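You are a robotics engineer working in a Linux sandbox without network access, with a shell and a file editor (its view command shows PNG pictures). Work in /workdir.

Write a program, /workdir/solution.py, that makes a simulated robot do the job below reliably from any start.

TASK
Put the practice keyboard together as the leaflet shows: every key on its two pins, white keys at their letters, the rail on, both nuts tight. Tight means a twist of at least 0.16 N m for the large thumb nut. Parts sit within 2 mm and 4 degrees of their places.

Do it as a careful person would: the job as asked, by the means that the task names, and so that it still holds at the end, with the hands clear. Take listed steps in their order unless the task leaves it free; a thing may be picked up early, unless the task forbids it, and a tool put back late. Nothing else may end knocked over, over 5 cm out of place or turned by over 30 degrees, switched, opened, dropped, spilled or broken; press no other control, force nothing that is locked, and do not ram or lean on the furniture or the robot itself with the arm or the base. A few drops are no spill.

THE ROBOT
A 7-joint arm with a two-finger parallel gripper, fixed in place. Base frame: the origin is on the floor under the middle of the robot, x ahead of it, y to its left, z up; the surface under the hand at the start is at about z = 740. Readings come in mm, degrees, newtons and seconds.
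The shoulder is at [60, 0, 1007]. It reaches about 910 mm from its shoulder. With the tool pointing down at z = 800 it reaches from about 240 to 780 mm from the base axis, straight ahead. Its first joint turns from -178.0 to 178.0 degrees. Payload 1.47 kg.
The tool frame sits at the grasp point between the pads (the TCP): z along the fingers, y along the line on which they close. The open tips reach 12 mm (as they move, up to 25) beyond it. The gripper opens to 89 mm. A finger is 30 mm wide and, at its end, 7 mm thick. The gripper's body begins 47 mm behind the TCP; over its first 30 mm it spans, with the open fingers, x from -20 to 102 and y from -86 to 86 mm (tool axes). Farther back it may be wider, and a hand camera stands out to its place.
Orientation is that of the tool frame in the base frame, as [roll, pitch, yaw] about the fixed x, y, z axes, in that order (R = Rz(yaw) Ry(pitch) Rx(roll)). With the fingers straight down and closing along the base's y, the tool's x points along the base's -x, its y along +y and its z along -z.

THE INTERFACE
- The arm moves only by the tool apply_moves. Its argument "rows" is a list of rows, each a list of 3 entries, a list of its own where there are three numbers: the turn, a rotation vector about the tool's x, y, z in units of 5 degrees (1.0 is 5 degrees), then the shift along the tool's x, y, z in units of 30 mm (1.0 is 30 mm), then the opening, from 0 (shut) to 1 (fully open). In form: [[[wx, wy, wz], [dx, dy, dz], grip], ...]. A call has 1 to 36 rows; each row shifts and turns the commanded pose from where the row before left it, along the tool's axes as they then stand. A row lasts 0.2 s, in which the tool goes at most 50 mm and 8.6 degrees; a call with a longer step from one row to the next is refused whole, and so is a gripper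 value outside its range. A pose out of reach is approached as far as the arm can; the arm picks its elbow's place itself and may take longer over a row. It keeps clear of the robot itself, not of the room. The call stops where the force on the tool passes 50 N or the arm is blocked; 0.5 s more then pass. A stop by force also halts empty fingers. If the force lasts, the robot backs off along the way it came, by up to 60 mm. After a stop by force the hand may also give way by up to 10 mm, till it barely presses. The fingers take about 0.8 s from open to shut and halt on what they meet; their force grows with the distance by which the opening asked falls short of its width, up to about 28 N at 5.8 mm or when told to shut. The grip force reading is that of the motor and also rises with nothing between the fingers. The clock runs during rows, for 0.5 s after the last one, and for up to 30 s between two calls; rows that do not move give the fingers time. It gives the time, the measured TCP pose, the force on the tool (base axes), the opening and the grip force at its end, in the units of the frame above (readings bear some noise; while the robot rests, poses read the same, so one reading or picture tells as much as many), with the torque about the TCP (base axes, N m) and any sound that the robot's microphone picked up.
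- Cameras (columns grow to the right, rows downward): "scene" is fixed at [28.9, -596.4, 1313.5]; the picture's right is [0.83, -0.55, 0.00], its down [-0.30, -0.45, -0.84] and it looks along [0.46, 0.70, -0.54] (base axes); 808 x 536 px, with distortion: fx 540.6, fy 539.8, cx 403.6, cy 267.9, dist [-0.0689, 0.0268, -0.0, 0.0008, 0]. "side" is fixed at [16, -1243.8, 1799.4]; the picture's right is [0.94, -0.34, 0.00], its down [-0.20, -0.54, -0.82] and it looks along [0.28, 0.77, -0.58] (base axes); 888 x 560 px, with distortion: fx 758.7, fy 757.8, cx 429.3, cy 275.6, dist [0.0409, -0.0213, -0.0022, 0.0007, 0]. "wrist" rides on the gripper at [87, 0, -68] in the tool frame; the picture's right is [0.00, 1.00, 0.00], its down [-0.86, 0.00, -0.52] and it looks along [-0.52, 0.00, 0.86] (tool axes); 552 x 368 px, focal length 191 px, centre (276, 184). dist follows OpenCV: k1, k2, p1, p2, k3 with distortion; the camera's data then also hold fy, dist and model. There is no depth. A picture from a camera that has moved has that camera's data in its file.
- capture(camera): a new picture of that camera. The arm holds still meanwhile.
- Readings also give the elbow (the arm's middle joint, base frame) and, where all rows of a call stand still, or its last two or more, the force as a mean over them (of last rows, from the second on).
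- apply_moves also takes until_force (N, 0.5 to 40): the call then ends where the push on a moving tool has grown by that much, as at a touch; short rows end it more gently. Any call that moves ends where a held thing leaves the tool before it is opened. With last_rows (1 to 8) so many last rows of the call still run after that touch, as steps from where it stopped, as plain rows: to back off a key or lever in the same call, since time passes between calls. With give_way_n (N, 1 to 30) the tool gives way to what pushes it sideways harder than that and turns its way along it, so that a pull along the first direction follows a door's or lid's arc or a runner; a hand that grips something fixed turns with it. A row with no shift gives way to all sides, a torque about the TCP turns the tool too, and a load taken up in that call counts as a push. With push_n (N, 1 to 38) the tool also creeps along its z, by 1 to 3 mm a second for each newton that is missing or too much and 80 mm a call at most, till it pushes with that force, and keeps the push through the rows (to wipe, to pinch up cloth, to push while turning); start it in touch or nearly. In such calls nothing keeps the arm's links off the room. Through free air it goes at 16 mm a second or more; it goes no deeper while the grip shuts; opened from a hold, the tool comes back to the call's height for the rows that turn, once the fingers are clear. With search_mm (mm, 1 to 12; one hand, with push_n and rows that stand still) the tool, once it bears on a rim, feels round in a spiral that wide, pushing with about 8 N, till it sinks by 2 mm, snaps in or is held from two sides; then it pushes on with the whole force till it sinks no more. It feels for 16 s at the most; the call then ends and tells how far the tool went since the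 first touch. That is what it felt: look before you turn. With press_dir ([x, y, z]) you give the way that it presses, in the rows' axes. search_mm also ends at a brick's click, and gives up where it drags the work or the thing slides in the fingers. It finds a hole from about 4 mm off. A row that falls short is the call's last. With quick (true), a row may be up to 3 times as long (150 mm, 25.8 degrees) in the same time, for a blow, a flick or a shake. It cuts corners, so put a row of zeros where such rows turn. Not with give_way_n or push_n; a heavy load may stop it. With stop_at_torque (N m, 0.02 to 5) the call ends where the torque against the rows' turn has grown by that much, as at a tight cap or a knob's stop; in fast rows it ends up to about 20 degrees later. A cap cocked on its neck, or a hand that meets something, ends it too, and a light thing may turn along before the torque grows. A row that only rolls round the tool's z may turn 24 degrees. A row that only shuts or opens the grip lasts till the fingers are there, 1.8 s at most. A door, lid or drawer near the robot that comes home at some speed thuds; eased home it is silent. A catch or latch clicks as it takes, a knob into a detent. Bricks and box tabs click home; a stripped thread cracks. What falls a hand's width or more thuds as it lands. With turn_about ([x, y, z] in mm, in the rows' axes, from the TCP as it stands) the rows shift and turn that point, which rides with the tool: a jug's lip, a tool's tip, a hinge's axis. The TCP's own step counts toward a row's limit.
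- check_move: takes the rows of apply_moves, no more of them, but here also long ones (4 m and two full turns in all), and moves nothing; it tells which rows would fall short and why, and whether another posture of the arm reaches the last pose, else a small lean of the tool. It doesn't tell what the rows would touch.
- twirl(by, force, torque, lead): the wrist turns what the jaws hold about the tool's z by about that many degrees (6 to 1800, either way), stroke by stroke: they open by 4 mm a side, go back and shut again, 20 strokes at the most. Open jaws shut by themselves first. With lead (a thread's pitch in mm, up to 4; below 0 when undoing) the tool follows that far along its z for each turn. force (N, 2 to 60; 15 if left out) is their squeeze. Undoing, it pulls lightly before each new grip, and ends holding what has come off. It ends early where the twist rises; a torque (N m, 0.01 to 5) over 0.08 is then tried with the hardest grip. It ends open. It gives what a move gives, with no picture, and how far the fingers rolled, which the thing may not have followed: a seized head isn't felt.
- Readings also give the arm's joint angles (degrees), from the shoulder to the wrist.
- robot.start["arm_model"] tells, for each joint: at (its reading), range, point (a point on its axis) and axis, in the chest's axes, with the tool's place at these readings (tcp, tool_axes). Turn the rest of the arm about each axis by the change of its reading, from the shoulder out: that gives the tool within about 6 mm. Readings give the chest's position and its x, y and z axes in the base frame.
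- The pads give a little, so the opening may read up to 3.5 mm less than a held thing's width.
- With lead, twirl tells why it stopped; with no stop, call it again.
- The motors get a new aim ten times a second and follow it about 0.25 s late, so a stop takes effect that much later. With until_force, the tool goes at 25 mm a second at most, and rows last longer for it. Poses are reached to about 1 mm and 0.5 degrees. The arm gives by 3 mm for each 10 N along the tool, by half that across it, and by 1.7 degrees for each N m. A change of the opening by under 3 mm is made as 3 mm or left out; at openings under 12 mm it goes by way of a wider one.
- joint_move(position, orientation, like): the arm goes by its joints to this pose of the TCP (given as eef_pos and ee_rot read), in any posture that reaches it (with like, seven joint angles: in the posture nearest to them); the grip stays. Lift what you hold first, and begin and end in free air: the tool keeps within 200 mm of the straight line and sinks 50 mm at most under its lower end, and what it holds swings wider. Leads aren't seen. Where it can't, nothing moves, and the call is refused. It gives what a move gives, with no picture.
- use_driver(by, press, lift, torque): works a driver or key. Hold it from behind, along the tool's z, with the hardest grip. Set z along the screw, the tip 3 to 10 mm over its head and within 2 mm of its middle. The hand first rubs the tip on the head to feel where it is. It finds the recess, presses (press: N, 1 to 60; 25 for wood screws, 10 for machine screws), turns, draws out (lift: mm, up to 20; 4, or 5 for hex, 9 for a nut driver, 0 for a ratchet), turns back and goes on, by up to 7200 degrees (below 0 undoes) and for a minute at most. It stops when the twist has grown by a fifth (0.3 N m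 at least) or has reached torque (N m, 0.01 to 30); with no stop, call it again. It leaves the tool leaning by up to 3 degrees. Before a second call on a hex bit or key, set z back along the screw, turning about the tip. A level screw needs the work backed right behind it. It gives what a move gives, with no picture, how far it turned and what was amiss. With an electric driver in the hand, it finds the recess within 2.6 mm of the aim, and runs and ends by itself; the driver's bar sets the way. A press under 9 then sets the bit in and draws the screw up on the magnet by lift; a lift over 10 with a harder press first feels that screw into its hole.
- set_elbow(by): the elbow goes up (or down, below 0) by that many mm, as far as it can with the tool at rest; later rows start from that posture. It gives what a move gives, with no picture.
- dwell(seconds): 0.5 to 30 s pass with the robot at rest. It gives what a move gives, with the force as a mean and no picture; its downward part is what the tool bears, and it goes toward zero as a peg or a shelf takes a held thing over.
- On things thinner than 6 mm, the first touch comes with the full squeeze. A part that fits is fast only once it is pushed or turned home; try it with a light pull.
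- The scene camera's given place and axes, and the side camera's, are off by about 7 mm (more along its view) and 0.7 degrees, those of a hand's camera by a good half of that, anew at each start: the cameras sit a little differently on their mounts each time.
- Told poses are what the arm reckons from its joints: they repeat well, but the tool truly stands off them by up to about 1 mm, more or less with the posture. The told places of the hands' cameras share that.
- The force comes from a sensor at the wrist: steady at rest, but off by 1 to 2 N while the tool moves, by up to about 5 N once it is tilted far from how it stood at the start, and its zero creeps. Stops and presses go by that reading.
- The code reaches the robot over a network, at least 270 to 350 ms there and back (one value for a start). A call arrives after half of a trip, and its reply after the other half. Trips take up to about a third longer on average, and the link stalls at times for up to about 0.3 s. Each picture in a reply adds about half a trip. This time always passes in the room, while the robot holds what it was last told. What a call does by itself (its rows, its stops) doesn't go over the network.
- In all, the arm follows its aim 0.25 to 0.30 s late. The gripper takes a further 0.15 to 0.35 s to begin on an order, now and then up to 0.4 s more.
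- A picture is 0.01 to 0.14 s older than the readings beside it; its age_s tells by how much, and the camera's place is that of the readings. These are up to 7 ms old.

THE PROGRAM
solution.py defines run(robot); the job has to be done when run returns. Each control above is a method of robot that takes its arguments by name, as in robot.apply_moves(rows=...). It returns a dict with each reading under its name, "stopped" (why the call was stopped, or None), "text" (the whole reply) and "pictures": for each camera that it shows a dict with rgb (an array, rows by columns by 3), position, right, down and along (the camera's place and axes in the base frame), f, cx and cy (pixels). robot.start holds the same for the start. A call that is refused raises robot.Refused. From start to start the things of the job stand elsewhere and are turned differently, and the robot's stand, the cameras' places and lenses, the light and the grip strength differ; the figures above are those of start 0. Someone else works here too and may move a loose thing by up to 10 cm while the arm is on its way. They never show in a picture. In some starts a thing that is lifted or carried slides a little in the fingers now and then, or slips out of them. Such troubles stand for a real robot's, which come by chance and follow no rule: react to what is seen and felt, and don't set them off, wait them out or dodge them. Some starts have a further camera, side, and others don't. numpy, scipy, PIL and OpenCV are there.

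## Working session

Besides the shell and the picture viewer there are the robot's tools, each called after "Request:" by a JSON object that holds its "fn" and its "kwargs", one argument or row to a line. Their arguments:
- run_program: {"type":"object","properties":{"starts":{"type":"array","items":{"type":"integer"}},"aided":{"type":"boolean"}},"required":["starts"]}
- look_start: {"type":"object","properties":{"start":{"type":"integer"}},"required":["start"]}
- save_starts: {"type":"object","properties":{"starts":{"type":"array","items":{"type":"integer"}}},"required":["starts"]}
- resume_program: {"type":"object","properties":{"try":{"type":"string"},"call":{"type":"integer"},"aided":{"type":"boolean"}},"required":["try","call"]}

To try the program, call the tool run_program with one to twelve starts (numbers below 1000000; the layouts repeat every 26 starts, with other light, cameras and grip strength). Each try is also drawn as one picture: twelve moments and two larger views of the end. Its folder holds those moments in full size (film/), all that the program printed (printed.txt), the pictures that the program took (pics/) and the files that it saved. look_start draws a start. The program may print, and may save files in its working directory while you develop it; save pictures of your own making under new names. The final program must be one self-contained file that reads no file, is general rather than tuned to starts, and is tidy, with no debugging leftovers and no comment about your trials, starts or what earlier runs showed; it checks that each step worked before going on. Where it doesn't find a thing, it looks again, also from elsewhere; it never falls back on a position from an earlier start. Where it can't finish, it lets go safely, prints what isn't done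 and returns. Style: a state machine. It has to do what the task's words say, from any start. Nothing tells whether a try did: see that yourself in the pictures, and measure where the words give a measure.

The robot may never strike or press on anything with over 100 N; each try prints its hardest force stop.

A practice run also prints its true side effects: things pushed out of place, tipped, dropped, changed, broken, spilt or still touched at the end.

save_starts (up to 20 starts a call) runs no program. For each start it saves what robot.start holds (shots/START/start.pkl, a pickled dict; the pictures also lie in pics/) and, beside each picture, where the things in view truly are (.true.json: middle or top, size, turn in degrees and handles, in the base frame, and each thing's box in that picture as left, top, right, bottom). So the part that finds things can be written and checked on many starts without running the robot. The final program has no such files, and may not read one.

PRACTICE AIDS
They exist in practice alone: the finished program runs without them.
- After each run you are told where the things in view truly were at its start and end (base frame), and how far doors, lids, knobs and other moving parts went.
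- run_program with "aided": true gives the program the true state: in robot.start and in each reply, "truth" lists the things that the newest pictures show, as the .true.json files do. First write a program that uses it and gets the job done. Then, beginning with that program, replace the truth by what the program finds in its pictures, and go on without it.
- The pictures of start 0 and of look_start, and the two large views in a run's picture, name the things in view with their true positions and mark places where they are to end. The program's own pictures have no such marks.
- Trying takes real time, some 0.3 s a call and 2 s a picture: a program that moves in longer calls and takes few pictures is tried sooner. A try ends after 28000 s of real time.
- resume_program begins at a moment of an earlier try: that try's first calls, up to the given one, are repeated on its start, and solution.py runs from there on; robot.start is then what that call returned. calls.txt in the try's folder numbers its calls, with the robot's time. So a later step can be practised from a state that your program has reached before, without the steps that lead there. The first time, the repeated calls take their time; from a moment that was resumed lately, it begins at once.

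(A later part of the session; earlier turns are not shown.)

View /workdir/v/a.png

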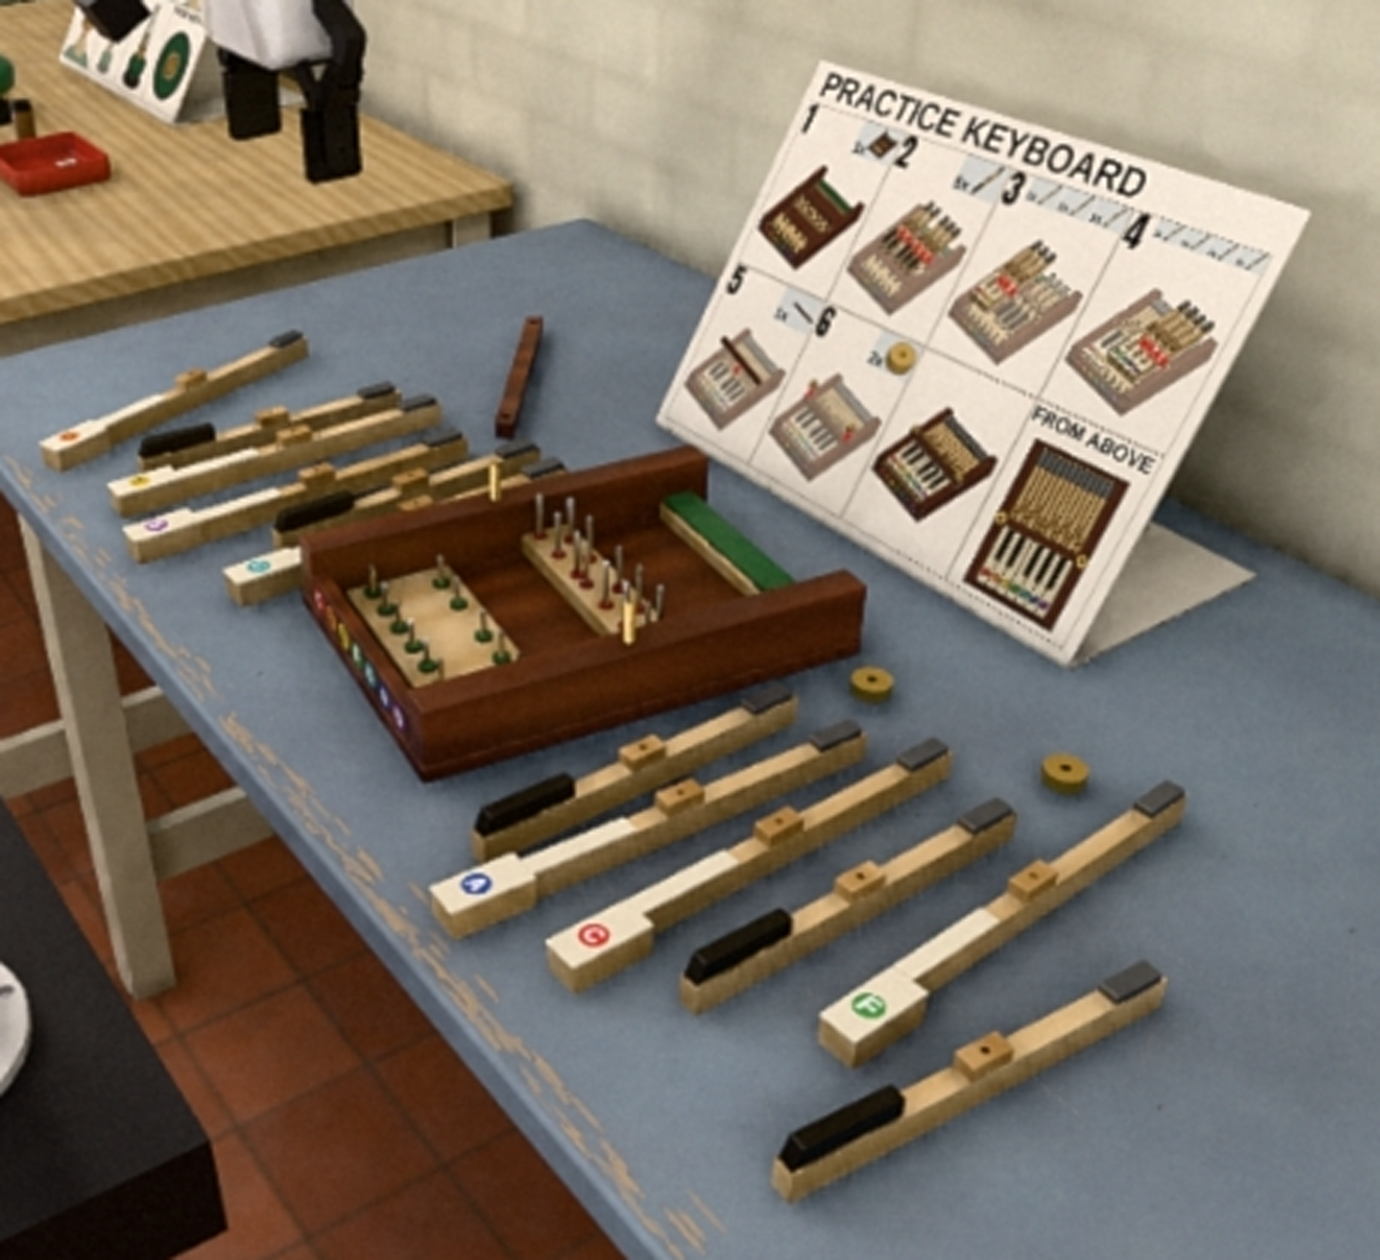

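View /workdir/v/b.png

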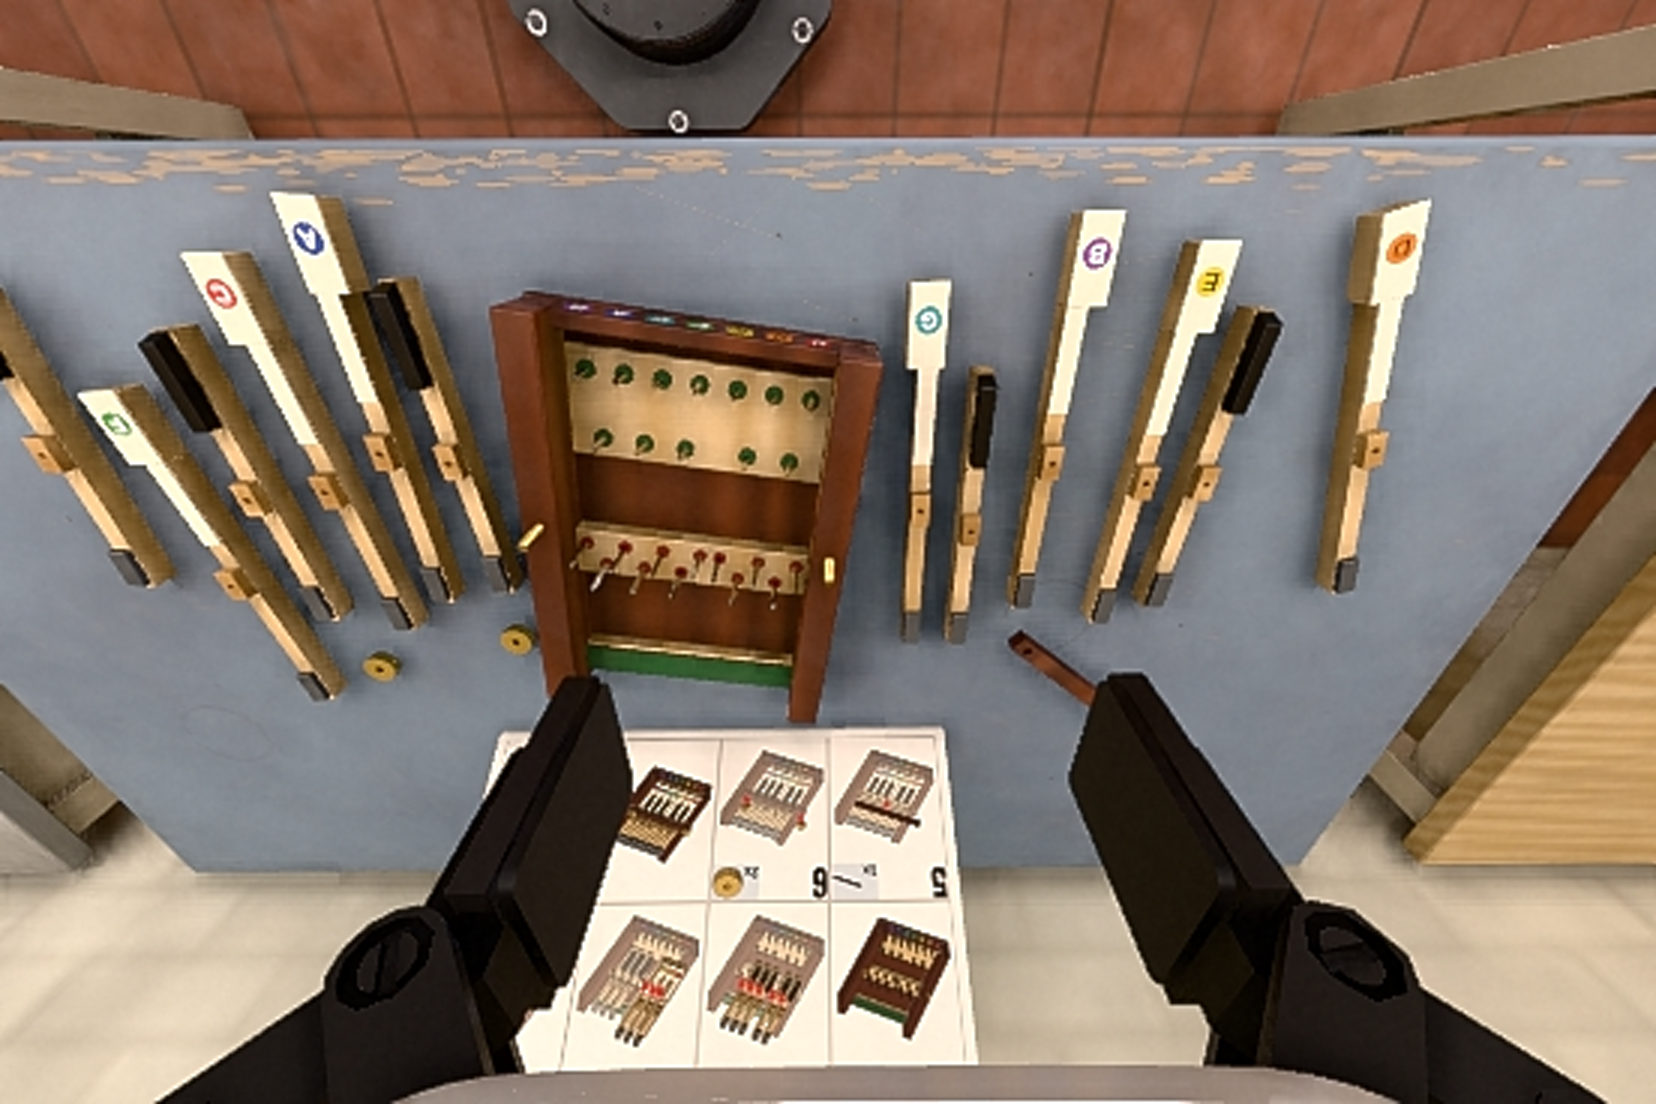

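```bash
cd /workdir; python3 -c "
import pickle,cv2,json,numpy as np
for name,cam,sz in (('a','wrist',(480,320)),('b','scene',(480,320))):
  for part,rng in enumerate((range(0,12),range(12,26))):
    ims=[]
    for s in rng:
        d=pickle.load(open(f'shots/{s}/start.pkl','rb'))
        im=cv2.resize(d['pictures'][cam]['rgb'][:,:,::-1],sz,interpolation=cv2.INTER_AREA)
        cv2.putText(im,str(s),(5,20),0,0.7,(0,255,255),2)
        ims.append(im)
    while len(ims)%4: ims.append(ims[0]*0)
    cv2.imwrite(f'v/{name}{part}.png',np.vstack([np.hstack(ims[i:i+4]) for i in range(0,len(ims),4)]))
"
```

```text
(no output)
```

View /workdir/v/a0.png

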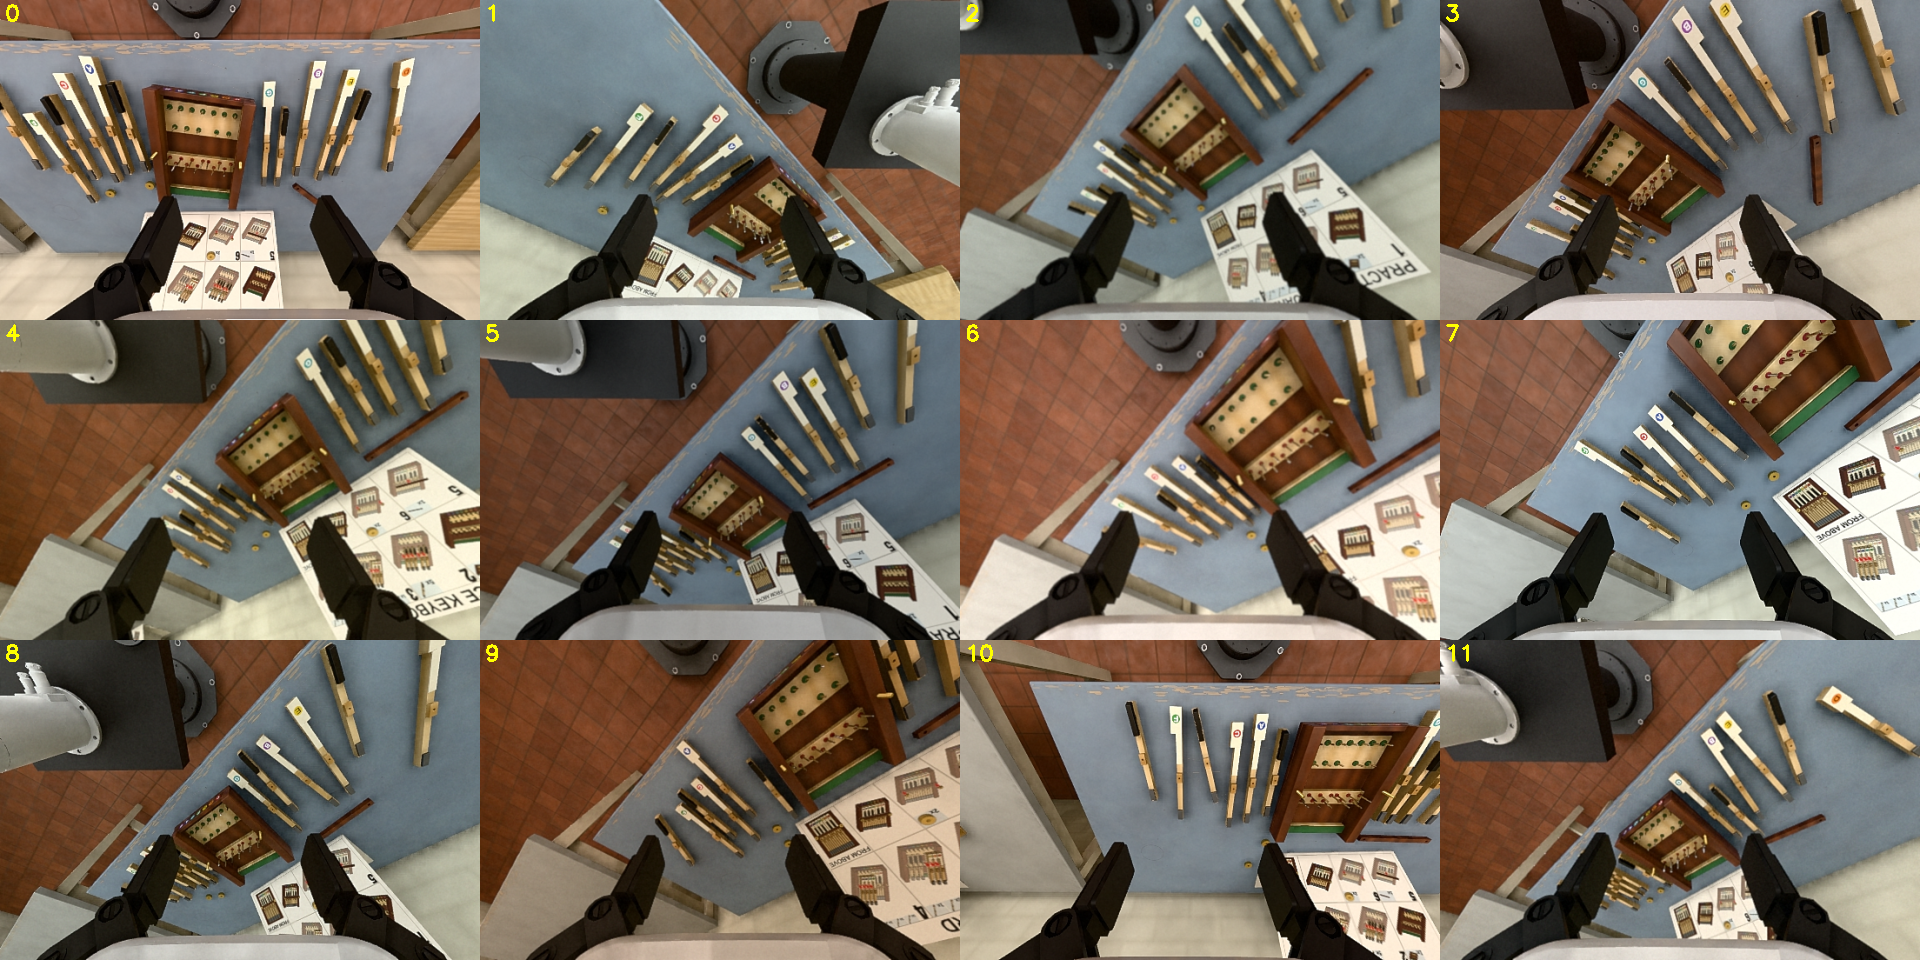

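View /workdir/v/b1.png

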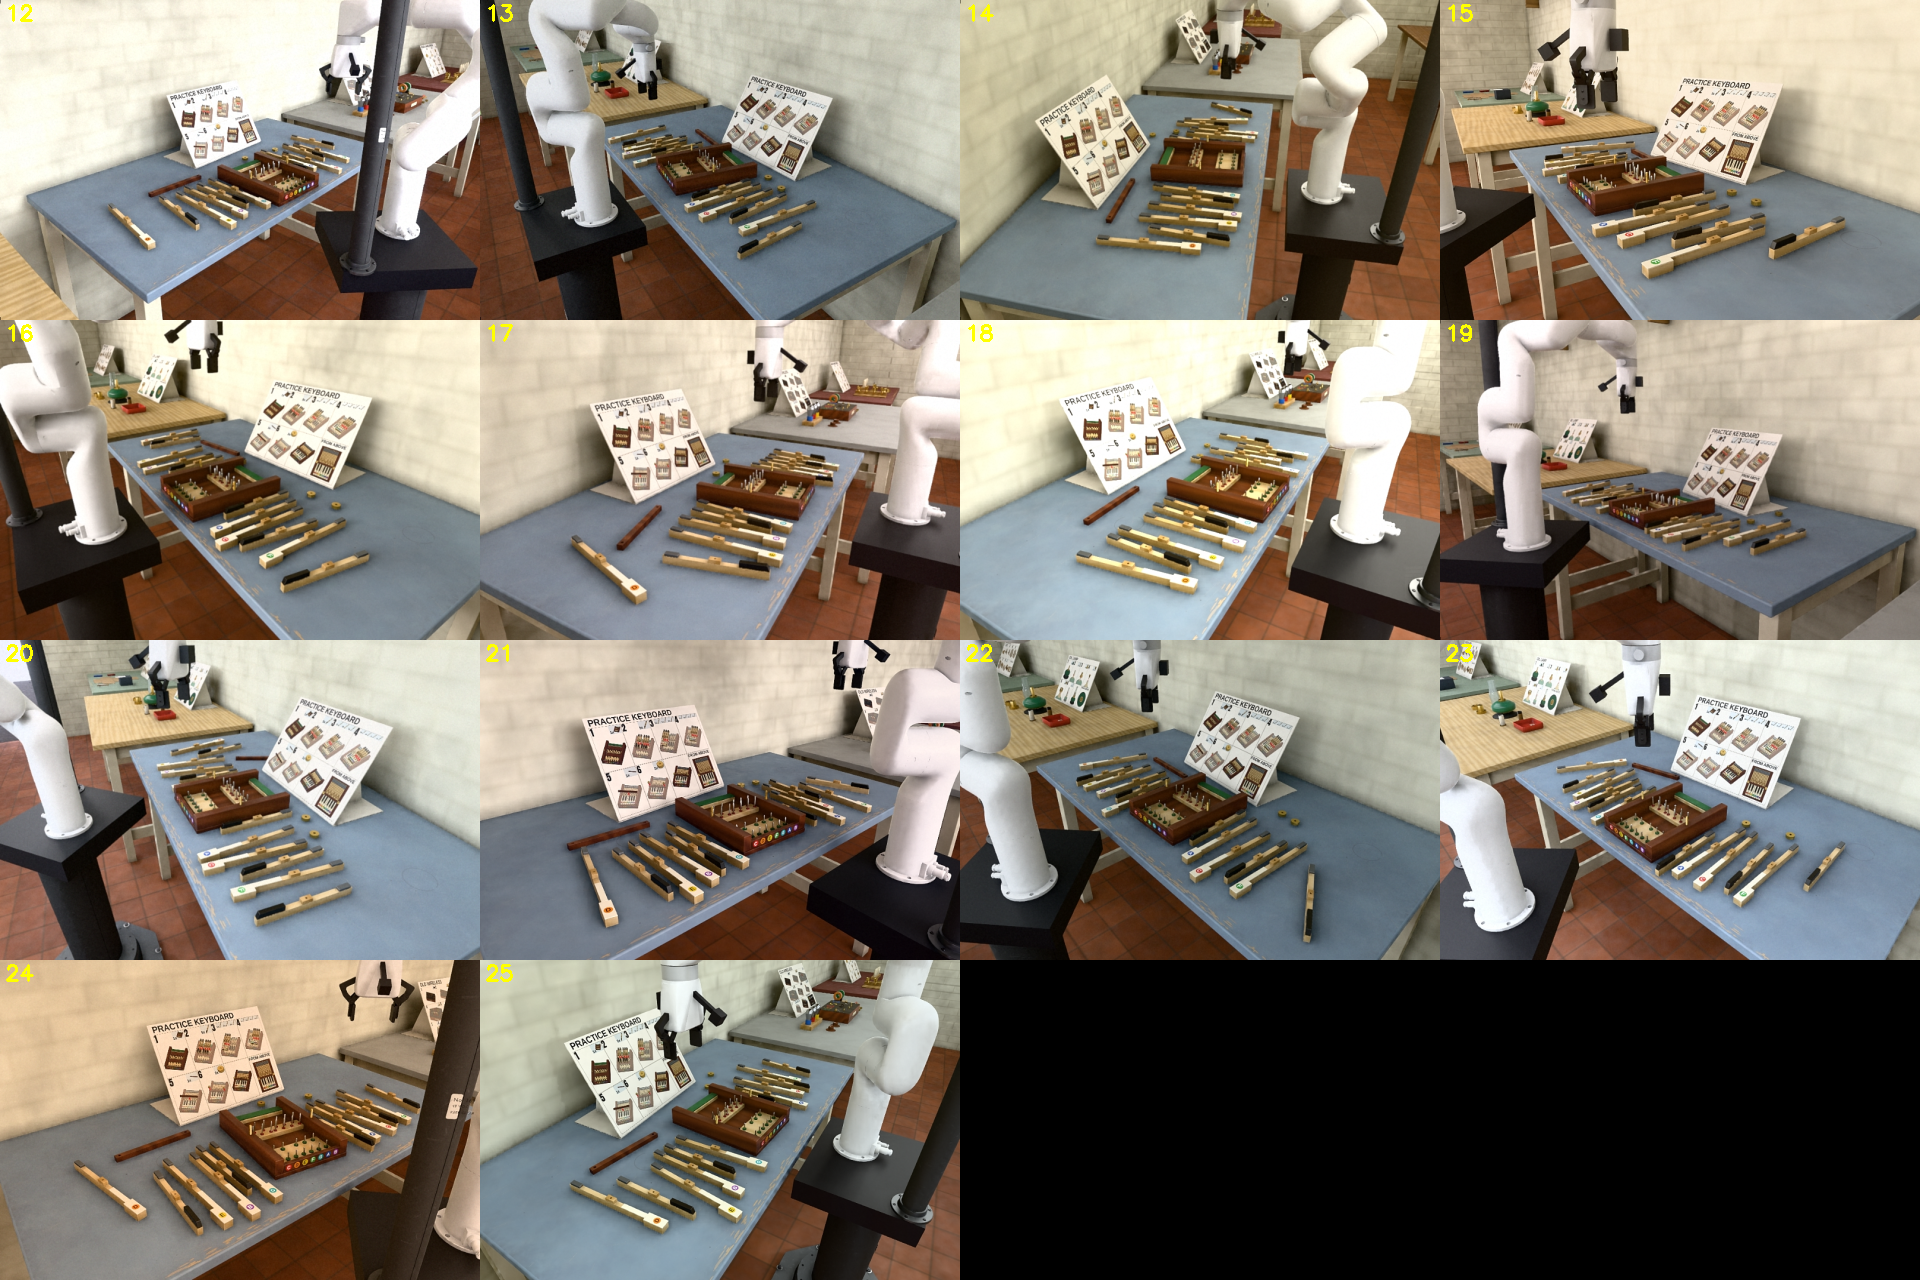

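```bash
mkdir -p /workdir/dev; cd /workdir; cat > dev/base.py <<'EOF'
import numpy as np, pickle, math
from scipy.spatial.transform import Rotation as Rot

def rot_of(rpy): return Rot.from_euler('xyz', rpy, degrees=True).as_matrix()
def rpy_of(R): return Rot.from_matrix(R).as_euler('xyz', degrees=True)
def down(yaw, pitch=0.0, roll=0.0):
    """tool pointing down, camera looking along heading yaw; pitch>0 turns the camera axis toward straight down"""
    R0 = np.array([[-1,0,0],[0,1,0],[0,0,-1.]])
    return Rot.from_euler('z', yaw, degrees=True).as_matrix() @ R0 @ Rot.from_euler('y', pitch, degrees=True).as_matrix() @ Rot.from_euler('x', roll, degrees=True).as_matrix()

class Arm:
    def __init__(s, robot):
        s.robot = robot; s.r = robot.start; s.grip = min(1.0, s.r['opening']/89.0); s.log=[]
        s.sync()
    def sync(s):
        s.p = np.array(s.r['eef_pos'], float); s.R = rot_of(s.r['ee_rot'])
    def rows(s, p, R, grip=None, step=45., turn=8.):
        if grip is not None: s.grip = grip
        p = np.array(p, float)
        w = Rot.from_matrix(s.R.T @ R).as_rotvec()
        n = max(1, int(math.ceil(max(np.linalg.norm(p-s.p)/step, np.degrees(np.linalg.norm(w))/turn))))
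        d = (p-s.p)/n; out=[]
        for i in range(n):
            out.append([list(np.degrees(w)/n/5), list(s.R.T@d/30), s.grip])
            s.R = s.R @ Rot.from_rotvec(w/n).as_matrix(); s.p = s.p+d
        return out
    def do(s, rows, **kw):
        for i in range(0,len(rows),36):
            s.r = s.robot.apply_moves(rows=rows[i:i+36], **kw)
            if s.r['stopped']: break
        return s.r
    def go(s, p, R, grip=None, step=45., turn=8., **kw):
        s.sync()
        r = s.do(s.rows(p,R,grip,step,turn), **kw)
        e = np.array(r['eef_pos'])-p
        er = np.degrees(Rot.from_matrix(R.T@rot_of(r['ee_rot'])).as_rotvec())
        print('go', np.round(p,1), 'err', np.round(e,2), np.round(er,2), r['stopped'], 't',r['clock'], 'pics', list(r.get('pictures',{})), 'F', r['contact_force'], 'open', r['opening'], 'q', r['joint angles'])
        return r
    def shot(s, tag, cam='wrist'):
        r = s.robot.capture(camera=cam)
        s.log.append((tag, {k:v for k,v in r.items() if k not in ('scene','side','wrist')}))
        return r
    def dump(s, name='log.pkl'):
        pickle.dump(s.log, open(name,'wb'))
EOF
cat > dev/ex1.py <<'EOF'
def run(robot):
    a = Arm(robot)
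    print(robot.start.get('truth'))
    c = np.array([527,119,740.]); yaw=-8
    def F(u,v,z):
        t=math.radians(yaw); return c+np.array([u*math.cos(t)-v*math.sin(t), u*math.sin(t)+v*math.cos(t), z])
    r=a.go(F(0,0,200), down(yaw)); print(r['text']); print(r.keys())
    r=a.shot('f0'); print(r['text']); print(r.keys())
    for i,(u,v,z,y,pt) in enumerate([(0,0,120,0,0),(-60,0,110,0,0),(-130,0,110,0,0),(-200,0,70,0,-10),(0,50,110,0,0),(0,-50,110,0,0),(60,0,110,0,0),
        (0,0,110,-45,0),(0,0,110,-90,0),(-80,0,110,-90,0),(-80,0,110,-135,0),(0,0,110,-135,0),(0,0,110,-180,0),(-80,0,110,-180,0),(-80,0,150,-90,0),(-80,0,150,0,0),
        (-30,0,120,0,25),(-100,0,120,0,25),(-30,0,200,0,25),(30,0,120,0,25),(30,0,120,0,-25),(-40,0,105,0,-35),(100,0,200,0,-25),(130,-60,180,0,-25),(130,60,180,0,-25),(100,0,280,0,-25),(0,0,250,0,0)]):
        a.go(F(u,v,z), down(yaw+y,pt)); a.shot(f'f{i+1}')
    # keys
    for i,(x,y,z,yw,pt) in enumerate([(480,-100,900,0,0),(480,-100,820,0,0),(480,-132,800,0,0),(480,-132,830,0,25),(420,-132,820,0,25),(560,-132,820,0,25),(480,-230,830,0,25),(480,-240,830,0,0),(470,-330,810,90,0),(470,-370,790,90,-20),(460,-300,850,0,0),
        (620,-171,800,0,0),(630,-171,800,0,25),(600,-171,790,0,-20),(600,-171,950,0,0),(500,300,950,0,0),(500,300,830,0,25),(470,400,830,0,25),(450,560,830,18,25),(450,560,830,18,0),(650,440,850,0,0),(660,400,800,0,0),(640,380,810,0,20),(600,400,900,0,0)]):
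        a.go([x,y,z], down(yw,pt)); a.shot(f'k{i}')
    a.dump()
EOF
cat dev/base.py dev/ex1.py > solution.py
```

```text
(no output)
```

Request:
{"fn": "run_program", "kwargs": {
  "starts": [0],
  "aided": true
}}

```text
start 0: the program ran to its end; ended at 117 s after 104 calls; force stops 0; side effects: none; picture: runs/003_start0/film.png
truly, at the start (base frame, mm): key frame middle [527.0, 119.0, 779.0], turned -98.0 degrees; white c key middle [479.0, -132.0, 753.0], turned -88.0 degrees; black key middle [521.0, 317.0, 755.0], turned -88.0 degrees; white d key middle [452.0, 573.0, 753.0], turned -72.0 degrees; black key middle [461.0, -299.0, 755.0], turned -94.0 degrees; white e key middle [475.0, 436.0, 753.0], turned -90.0 degrees; white f key middle [556.0, -238.0, 753.0], turned -86.0 degrees; black key middle [468.0, -36.0, 755.0], turned -89.0 degrees; white g key middle [495.0, 277.0, 753.0], turned -89.0 degrees; black key middle [494.0, -183.0, 755.0], turned -89.0 degrees; white a key middle [451.0, -77.0, 753.0], turned -92.0 degrees; black key middle [485.0, 472.0, 755.0], turned -92.0 degrees; white b key middle [460.0, 369.0, 753.0], turned -89.0 degrees; key stop rail middle [706.0, 456.0, 747.0], turned -130.0 degrees; large thumb nut middle [632.0, -45.0, 746.0], turned 37.0 degrees; large thumb nut middle [662.0, -171.0, 746.0], turned -28.0 degrees
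truly, at the end (base frame, mm): key frame middle [527.0, 119.0, 779.0], turned -98.0 degrees; white c key middle [479.0, -132.0, 753.0], turned -88.0 degrees; black key middle [521.0, 317.0, 755.0], turned -88.0 degrees; white d key middle [452.0, 573.0, 753.0], turned -72.0 degrees; black key middle [461.0, -299.0, 755.0], turned -94.0 degrees; white e key middle [475.0, 436.0, 753.0], turned -90.0 degrees; white f key middle [556.0, -238.0, 753.0], turned -86.0 degrees; black key middle [468.0, -36.0, 755.0], turned -89.0 degrees; white g key middle [495.0, 277.0, 753.0], turned -89.0 degrees; black key middle [494.0, -183.0, 755.0], turned -89.0 degrees; white a key middle [451.0, -77.0, 753.0], turned -92.0 degrees; black key middle [485.0, 472.0, 755.0], turned -92.0 degrees; white b key middle [460.0, 369.0, 753.0], turned -89.0 degrees; key stop rail middle [706.0, 456.0, 747.0], turned -130.0 degrees; large thumb nut middle [632.0, -45.0, 746.0], turned 37.0 degrees; large thumb nut middle [662.0, -171.0, 746.0], turned -28.0 degrees
pen 88.8 q [80.8, -94.0, -78.0, 116.4, -88.4, 102.4, -175.4]
go [ 470 -370  790] err [  9.  117.5  37.4] [13.72 16.96 76.83] None t 87.2 pics [] F [-0.1, -0.3, 0.0] open 88.8 q [80.8, -93.9, -78.0, 116.4, -88.4, 102.4, -175.3]
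go [ 460 -300  850] err [0.  0.  0.2] [-0.2 -0.3  0.1] None t 88.9 pics [] F [0.4, -0.4, 0.1] open 88.8 q [77.2, -92.6, -75.5, 113.0, -86.5, 104.0, -169.6]
go [ 620 -171  800] err [ 0.3 -0.3 -1.3] [-0.   0.4  0.1] None t 91.3 pics [] F [-0.2, -0.3, 0.2] open 88.8 q [109.9, -92.2, -82.4, 92.8, -91.7, 98.1, -157.5]
go [ 630 -171  800] err [-0.4  1.3  0.9] [-0.  0. -0.] None t 93.6 pics [] F [-0.2, 0.0, -0.2] open 88.8 q [139.8, -85.5, -89.2, 47.5, -83.6, 118.4, -171.5]
go [ 600 -171  790] err [-0.1 -0.5 -0.3] [ 0.03 -0.2   0.09] None t 96.3 pics [] F [0.0, -0.3, 0.0] open 88.8 q [89.9, -96.7, -87.8, 117.3, -104.2, 77.1, -152.4]
go [ 600 -171  950] err [ 0.1 -0.8 -0.9] [-0.1  0.1  0. ] None t 99.2 pics [] F [0.0, -0.2, 0.1] open 88.8 q [109.1, -77.2, -74.0, 89.0, -76.8, 105.8, -158.3]
go [500 300 950] err [-2.1  0.3 -0.6] [ 0.2 -0.1 -0.3] None t 102.9 pics [] F [-0.1, 0.0, 0.0] open 88.8 q [152.5, -68.6, -78.6, 99.0, -67.1, 97.4, -105.2]
go [500 300 830] err [-0.1  0.3 -1. ] [-0.22  0.   -0.18] None t 105.1 pics [] F [-0.4, -0.5, -0.3] open 88.8 q [161.9, -81.1, -91.0, 81.1, -58.3, 101.2, -114.8]
go [470 400 830] err [  4.6 -12.8   0.2] [-0.1  0.1  0. ] None t 107.0 pics [] F [-0.1, -0.3, -0.7] open 88.8 q [175.3, -81.9, -91.5, 72.2, -58.3, 100.2, -110.1]
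go [450 560 830] err [  24.4 -172.6    0.3] [-7.71  0.1  16.49] None t 108.6 pics [] F [0.1, -0.3, -0.4] open 88.8 q [175.3, -81.9, -91.5, 72.2, -58.3, 100.3, -109.9]
go [450 560 830] err [  24.4 -172.6    0.3] [-3.99 24.89 17.91] None t 110.2 pics [] F [0.1, -0.3, -0.3] open 88.8 q [175.3, -81.9, -91.5, 72.2, -58.3, 100.3, -109.9]
go [650 440 850] err [-175.3  -52.   -19.7] [-0.12 24.4   0.12] None t 111.7 pics [] F [0.1, -0.3, -0.3] open 88.8 q [175.1, -81.7, -91.5, 72.9, -58.7, 99.7, -109.7]
go [660 400 800] err [-183.1  -12.2   30. ] [-0.12 24.4   0.12] None t 113.3 pics [] F [-0.1, -0.2, -0.5] open 88.8 q [175.3, -81.7, -91.6, 72.3, -58.7, 99.9, -110.1]
go [640 380 810] err [-161.9    8.1   20. ] [-0.14  4.4   0.1 ] None t 114.9 pics [] F [-0.1, -0.2, -0.6] open 88.8 q [175.6, -81.7, -91.6, 71.8, -58.8, 100.0, -110.3]
go [600 400 900] err [-117.2  -12.7  -68.3] [-0.3  23.5   0.06] None t 116.6 pics [] F [0.0, 0.0, -0.3] open 88.8 q [175.4, -80.2, -93.1, 71.9, -57.8, 98.7, -111.1]
```

```bash
cd /workdir; ls runs/003_start0 runs/003_start0/pics | head -30; cut -c1-220 runs/003_start0/printed.txt | sed -n 2,75p; head -5 runs/003_start0/calls.txt | cut -c1-300
```

```text
runs/003_start0:
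calls.txt
film
film.png
log.pkl
pics
printed.txt
solution.py

runs/003_start0/pics:
000_scene.json
000_scene.png
000_side.json
000_side.png
000_wrist.json
000_wrist.png
002_wrist.json
002_wrist.png
004_wrist.json
004_wrist.png
007_wrist.json
007_wrist.png
009_wrist.json
009_wrist.png
011_wrist.json
011_wrist.png
014_wrist.json
014_wrist.png
016_wrist.json
016_wrist.png
go [527. 119. 940.] err [ 0.3 -0.3  0.4] [-0.  -0.1 -0.1] None t 2.0 pics [] F [0.4, 0.1, 0.1] open 88.8 q [44.6, 4.4, -31.0, 117.0, 2.6, 59.2, -159.8]
clock: 2.0
eef_pos: [527.3, 118.7, 940.4]
ee_rot: [-180.0, 0.1, 172.1]
contact_force: [0.4, 0.1, 0.1]
torque: [-0.02, 0.06, 0.0]
opening: 88.8
grip_force: 0.0
joint angles: [44.6, 4.4, -31.0, 117.0, 2.6, 59.2, -159.8]
elbow: [127.0, 28.1, 1296.0]
joints allow a turn about the tool's z of: [360.0, -10.0]
chest position: [-0.1, 0.1, 1007.1]
chest axes: [[1.0, 0.0, 0.0], [0.0, 1.0, 0.0], [0.0, 0.0, 1.0]]
dict_keys(['stopped', 'text', 'clock', 'eef_pos', 'ee_rot', 'contact_force', 'torque', 'opening', 'grip_force', 'joint angles', 'elbow', "joints allow a turn about the tool's z of", 'chest position', 'chest axes', 'truth
taken
dict_keys(['stopped', 'text', 'taken', 'truth', 'pictures'])
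go [527. 119. 860.] err [-0.5 -0.4 -0.3] [ 0.2 -0.1  0. ] None t 3.7 pics [] F [-0.7, -0.8, 0.1] open 88.8 q [42.5, 11.7, -29.0, 123.2, 7.5, 46.8, -163.1]
go [467.6 127.4 850. ] err [-0.78  0.95  0.4 ] [-0.1  0.2 -0.1] None t 5.5 pics [] F [-0.1, -0.4, 0.2] open 88.8 q [45.1, 2.3, -27.8, 135.5, 1.9, 42.5, -156.1]
go [398.3 137.1 850. ] err [ 0.53 -0.39  0.1 ] [ 0.  -0.1 -0. ] None t 7.2 pics [] F [-0.2, -0.2, 0.0] open 88.8 q [46.0, -9.8, -24.2, 148.0, -6.2, 41.1, -145.2]
go [328.9 146.8 810. ] err [1.65 1.07 0.7 ] [-0.25 -0.    0.3 ] None t 9.7 pics [] F [0.2, 0.0, 0.3] open 88.8 q [44.3, -18.0, -16.9, 166.7, -26.7, 24.6, -120.2]
go [534.  168.5 850. ] err [-1.56 -0.21 -1.2 ] [0.3 0.  0.2] None t 12.9 pics [] F [0.2, 0.0, 0.0] open 88.8 q [43.2, 16.1, -24.6, 119.0, 8.8, 46.7, -158.4]
go [520.   69.5 850. ] err [ 0.26 -0.29  0.4 ] [ 0.   0.2 -0.2] None t 15.0 pics [] F [0.0, 0.1, 0.1] open 88.8 q [35.8, 9.7, -27.7, 127.2, 6.5, 44.6, -168.4]
go [586.4 110.6 850. ] err [ 0.48 -0.55 -0.2 ] [ 0.1  0.2 -0.2] None t 16.8 pics [] F [0.6, -0.6, 0.2] open 88.8 q [36.0, 23.1, -26.5, 109.6, 13.1, 50.5, -169.3]
go [527. 119. 850.] err [-0.8  0.4 -0.8] [-0.6 -0.2  0.1] None t 19.3 pics [] F [-0.2, -0.2, 0.1] open 88.8 q [46.3, 12.9, -32.8, 124.3, 10.1, 44.6, -119.8]
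go [527. 119. 850.] err [0.5 0.7 0.3] [-0.  -0.   0.2] None t 21.9 pics [] F [0.1, -0.4, 0.3] open 88.8 q [53.3, 14.8, -40.2, 123.2, 13.2, 46.1, -77.0]
go [447.8 130.1 850. ] err [-0.18 -0.53 -0.1 ] [ 0.1 -0.  -0. ] None t 24.4 pics [] F [0.2, -0.1, 0.0] open 88.8 q [59.0, -1.4, -40.6, 139.3, -1.2, 41.8, -62.6]
go [447.8 130.1 850. ] err [ 1.12 -0.03 -0.1 ] [ 0.1 -0.  -0. ] None t 26.9 pics [] F [0.1, -0.1, -0.5] open 88.8 q [56.8, -1.0, -38.3, 139.0, -0.8, 41.8, -17.9]
go [527. 119. 850.] err [-1.5  0.5  0.8] [-0.   0.  -0.2] None t 29.5 pics [] F [0.1, -0.5, 0.0] open 88.8 q [55.1, 14.6, -42.0, 123.7, 13.5, 46.1, -32.6]
go [527. 119. 850.] err [ 0.2 -0.2  0.3] [-0.1  0.1  0. ] None t 32.1 pics [] F [-0.4, -0.1, 0.1] open 88.8 q [59.8, 16.4, -47.2, 123.2, 16.4, 46.6, 10.4]
go [447.8 130.1 850. ] err [-0.48  0.57 -0.4 ] [-0.1  0.  -0.1] None t 33.8 pics [] F [-0.3, -0.2, -0.2] open 88.8 q [68.5, -1.5, -49.8, 139.3, -1.8, 41.7, 27.9]
go [447.8 130.1 890. ] err [ 1.02 -0.23  0.6 ] [0.  0.  0.1] None t 37.5 pics [] F [-0.1, -0.2, 0.1] open 88.8 q [75.6, -9.7, -56.2, 136.2, -10.6, 49.8, -55.2]
go [447.8 130.1 890. ] err [-0.38 -0.73 -1.  ] [-0.2  0.1 -0.3] None t 41.3 pics [] F [0.1, 0.0, 0.1] open 88.8 q [91.9, -17.9, -71.5, 136.1, -21.4, 51.7, -137.4]
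go [497.3 123.2 860. ] err [ 0.11  0.02 -0.1 ] [-0.03 -0.1   0.27] None t 43.6 pics [] F [-0.2, -0.4, -0.1] open 88.8 q [141.8, -38.6, -119.4, 103.5, -20.8, 80.0, -140.9]
go [428.  132.9 860. ] err [-0.57  0.18  0.3 ] [-0.14  0.2   0.09] None t 45.5 pics [] F [-0.1, -0.2, -0.1] open 88.8 q [131.1, -27.6, -111.0, 120.2, -13.5, 72.8, -142.3]
go [497.3 123.2 940. ] err [ 0.41 -0.68  0.6 ] [-0.04  0.    0.09] None t 47.5 pics [] F [-0.2, -0.4, -1.0] open 88.8 q [139.6, -33.0, -114.9, 97.1, -15.7, 90.2, -142.5]
go [556.7 114.8 860. ] err [ 0.29  1.08 -0.4 ] [-0.  -0.1 -0. ] None t 49.5 pics [] F [0.3, 0.3, -0.3] open 88.8 q [150.5, -47.6, -124.4, 86.3, -25.0, 87.5, -142.4]
go [556.7 114.8 860. ] err [-0.81 -0.62  0.1 ] [ 0.12  0.1  -0.18] None t 52.2 pics [] F [-0.1, -0.1, 0.4] open 88.8 q [135.3, -12.5, -122.4, 134.7, -53.5, 22.7, -114.8]
go [487.4 124.6 845. ] err [-0.19 -0.17 -0.2 ] [-0.06 -0.3  -0.08] None t 54.2 pics [] F [0.1, -0.3, 0.0] open 88.8 q [136.7, 1.9, -123.7, 147.4, -88.2, 10.5, -73.6]
go [626.  105.1 940. ] err [1.17 0.12 0.  ] [-0.18  0.3  -0.18] None t 56.4 pics [] F [-0.4, -0.7, 0.5] open 88.8 q [139.4, -14.6, -124.8, 118.5, -36.5, 34.3, -133.8]
go [647.4  41.5 920. ] err [-0.18  0.41 -0.2 ] [ 0.04 -0.    0.09] None t 59.0 pics [] F [0.0, -0.2, 0.0] open 88.8 q [136.2, -18.7, -128.9, 117.8, -39.5, 30.6, -138.3]
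go [664.1 160.3 920. ] err [ 0.51 -0.62  0.3 ] [0.24 0.1  0.09] None t 60.9 pics [] F [0.1, 0.6, 0.0] open 88.8 q [156.1, -26.3, -133.7, 106.3, -47.5, 40.3, -122.9]
go [ 626.   105.1 1020. ] err [-0.53 -0.78 -0.7 ] [-0.1 -0.2 -0. ] None t 63.9 pics [] F [-0.4, -0.4, 0.2] open 88.8 q [134.8, -5.0, -120.5, 113.6, -19.9, 41.7, -146.4]
go [527. 119. 990.] err [0.2 0.  1.1] [-0.2 -0.1 -0.1] None t 66.1 pics [] F [0.1, -1.1, 0.1] open 88.8 q [129.5, -3.4, -113.9, 111.3, -3.3, 67.2, -155.3]
go [ 480 -100  900] err [-0.6  0.  -0.8] [-0.1 -0.1 -0.1] None t 69.9 pics [] F [-0.3, -0.3, 0.3] open 88.8 q [85.4, -68.3, -76.6, 125.7, -64.7, 87.5, -147.0]
go [ 480 -100  820] err [-0.3  0.5  0.8] [-0.   0.3 -0. ] None t 71.6 pics [] F [-0.3, -0.4, -0.1] open 88.8 q [86.8, -71.5, -87.1, 129.2, -73.6, 80.8, -144.8]
go [ 480 -132  800] err [-0.8 -0.9 -0.5] [-0.  -0.   0.2] None t 73.3 pics [] F [-0.4, -0.1, -0.1] open 88.8 q [84.3, -72.6, -90.5, 128.2, -76.5, 78.9, -148.7]
go [ 480 -132  830] err [0.5 0.  0.7] [ 0.12 -0.1   0.18] None t 75.4 pics [] F [-0.1, -0.2, 0.2] open 88.8 q [105.4, -67.6, -95.3, 103.2, -58.4, 102.7, -153.8]
go [ 420 -132  820] err [-0.1  0.  -0.4] [ 0.2 -0.   0. ] None t 77.2 pics [] F [0.2, -0.1, -0.3] open 88.8 q [93.8, -67.1, -92.3, 117.5, -58.6, 99.8, -151.6]
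go [ 560 -132  820] err [ 0.   0.6 -0.4] [-0.42  0.3  -0.18] None t 79.3 pics [] F [0.0, -0.3, 0.0] open 88.8 q [122.5, -70.6, -102.1, 81.0, -59.6, 105.4, -159.6]
go [ 480 -230  830] err [-0.6 -0.3  0.1] [ 0.22 -0.2   0.18] None t 81.4 pics [] F [-0.2, -0.4, -0.2] open 88.8 q [101.7, -66.7, -98.7, 95.4, -61.8, 104.1, -166.4]
go [ 480 -240  830] err [1.2 0.4 0.5] [ 0.1 -0.  -0. ] None t 83.7 pics [] F [0.0, -0.2, -0.1] open 88.8 q [79.0, -71.5, -89.0, 117.9, -73.2, 82.4, -164.1]
go [ 470 -330  810] err [ 9.  77.8 17.6] [2.40e-01 5.00e-02 7.76e+01] None t 85.7 pics [] F [-0.2, -0.5, -0.2] open 88.8 q [80.8, -94.0, -78.0, 116.4, -88.4, 102.4, -175.4]
go [ 470 -370  790] err [  9.  117.5  37.4] [13.72 16.96 76.83] None t 87.2 pics [] F [-0.1, -0.3, 0.0] open 88.8 q [80.8, -93.9, -78.0, 116.4, -88.4, 102.4, -175.3]
go [ 460 -300  850] err [0.  0.  0.2] [-0.2 -0.3  0.1] None t 88.9 pics [] F [0.4, -0.4, 0.1] open 88.8 q [77.2, -92.6, -75.5, 113.0, -86.5, 104.0, -169.6]
go [ 620 -171  800] err [ 0.3 -0.3 -1.3] [-0.   0.4  0.1] None t 91.3 pics [] F [-0.2, -0.3, 0.2] open 88.8 q [109.9, -92.2, -82.4, 92.8, -91.7, 98.1, -157.5]
go [ 630 -171  800] err [-0.4  1.3  0.9] [-0.  0. -0.] None t 93.6 pics [] F [-0.2, 0.0, -0.2] open 88.8 q [139.8, -85.5, -89.2, 47.5, -83.6, 118.4, -171.5]
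go [ 600 -171  790] err [-0.1 -0.5 -0.3] [ 0.03 -0.2   0.09] None t 96.3 pics [] F [0.0, -0.3, 0.0] open 88.8 q [89.9, -96.7, -87.8, 117.3, -104.2, 77.1, -152.4]
go [ 600 -171  950] err [ 0.1 -0.8 -0.9] [-0.1  0.1  0. ] None t 99.2 pics [] F [0.0, -0.2, 0.1] open 88.8 q [109.1, -77.2, -74.0, 89.0, -76.8, 105.8, -158.3]
go [500 300 950] err [-2.1  0.3 -0.6] [ 0.2 -0.1 -0.3] None t 102.9 pics [] F [-0.1, 0.0, 0.0] open 88.8 q [152.5, -68.6, -78.6, 99.0, -67.1, 97.4, -105.2]
go [500 300 830] err [-0.1  0.3 -1. ] [-0.22  0.   -0.18] None t 105.1 pics [] F [-0.4, -0.5, -0.3] open 88.8 q [161.9, -81.1, -91.0, 81.1, -58.3, 101.2, -114.8]
go [470 400 830] err [  4.6 -12.8   0.2] [-0.1  0.1  0. ] None t 107.0 pics [] F [-0.1, -0.3, -0.7] open 88.8 q [175.3, -81.9, -91.5, 72.2, -58.3, 100.2, -110.1]
go [450 560 830] err [  24.4 -172.6    0.3] [-7.71  0.1  16.49] None t 108.6 pics [] F [0.1, -0.3, -0.4] open 88.8 q [175.3, -81.9, -91.5, 72.2, -58.3, 100.3, -109.9]
go [450 560 830] err [  24.4 -172.6    0.3] [-3.99 24.89 17.91] None t 110.2 pics [] F [0.1, -0.3, -0.3] open 88.8 q [175.3, -81.9, -91.5, 72.2, -58.3, 100.3, -109.9]
go [650 440 850] err [-175.3  -52.   -19.7] [-0.12 24.4   0.12] None t 111.7 pics [] F [0.1, -0.3, -0.3] open 88.8 q [175.1, -81.7, -91.5, 72.9, -58.7, 99.7, -109.7]
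go [660 400 800] err [-183.1  -12.2   30. ] [-0.12 24.4   0.12] None t 113.3 pics [] F [-0.1, -0.2, -0.5] open 88.8 q [175.3, -81.7, -91.6, 72.3, -58.7, 99.9, -110.1]
go [640 380 810] err [-161.9    8.1   20. ] [-0.14  4.4   0.1 ] None t 114.9 pics [] F [-0.1, -0.2, -0.6] open 88.8 q [175.6, -81.7, -91.6, 71.8, -58.8, 100.0, -110.3]
go [600 400 900] err [-117.2  -12.7  -68.3] [-0.3  23.5   0.06] None t 116.6 pics [] F [0.0, 0.0, -0.3] open 88.8 q [175.4, -80.2, -93.1, 71.9, -57.8, 98.7, -111.1]
1 2.0 s apply_moves
2 2.3 s capture
3 3.7 s apply_moves
4 4.0 s capture
5 5.5 s apply_moves
```

```bash
cd /workdir; cat > dev/sheet.py <<'EOF'
import sys,pickle,cv2,numpy as np
def load(run):
    return pickle.load(open(f'/workdir/runs/{run}/log.pkl','rb'))
def sheet(ims,cols,out,scale=1):
    ims=[cv2.resize(i,None,fx=scale,fy=scale,interpolation=cv2.INTER_CUBIC if scale>1 else cv2.INTER_AREA) if scale!=1 else i for i in ims]
    h=max(i.shape[0] for i in ims); w=max(i.shape[1] for i in ims)
    ims=[cv2.copyMakeBorder(i,0,h-i.shape[0],0,w-i.shape[1],0) for i in ims]
    while len(ims)%cols: ims.append(ims[0]*0)
    cv2.imwrite(out,np.vstack([np.hstack(ims[i:i+cols]) for i in range(0,len(ims),cols)]))
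if __name__=='__main__':
    L=dict(load(sys.argv[1])); cols=int(sys.argv[2]); sc=float(sys.argv[3]); ims=[]
    for t in sys.argv[4:]:
        im=np.ascontiguousarray(list(L[t]['pictures'].values())[0]['rgb'][:,:,::-1]); cv2.putText(im,t,(3,12),0,0.4,(0,255,255),1); ims.append(im)
    sheet(ims,cols,'/workdir/v/a.png',sc)
EOF
python3 dev/sheet.py 003_start0 2 1.7 f1 f3 f4 f10 f13 f18
```

```text
(no output)
```

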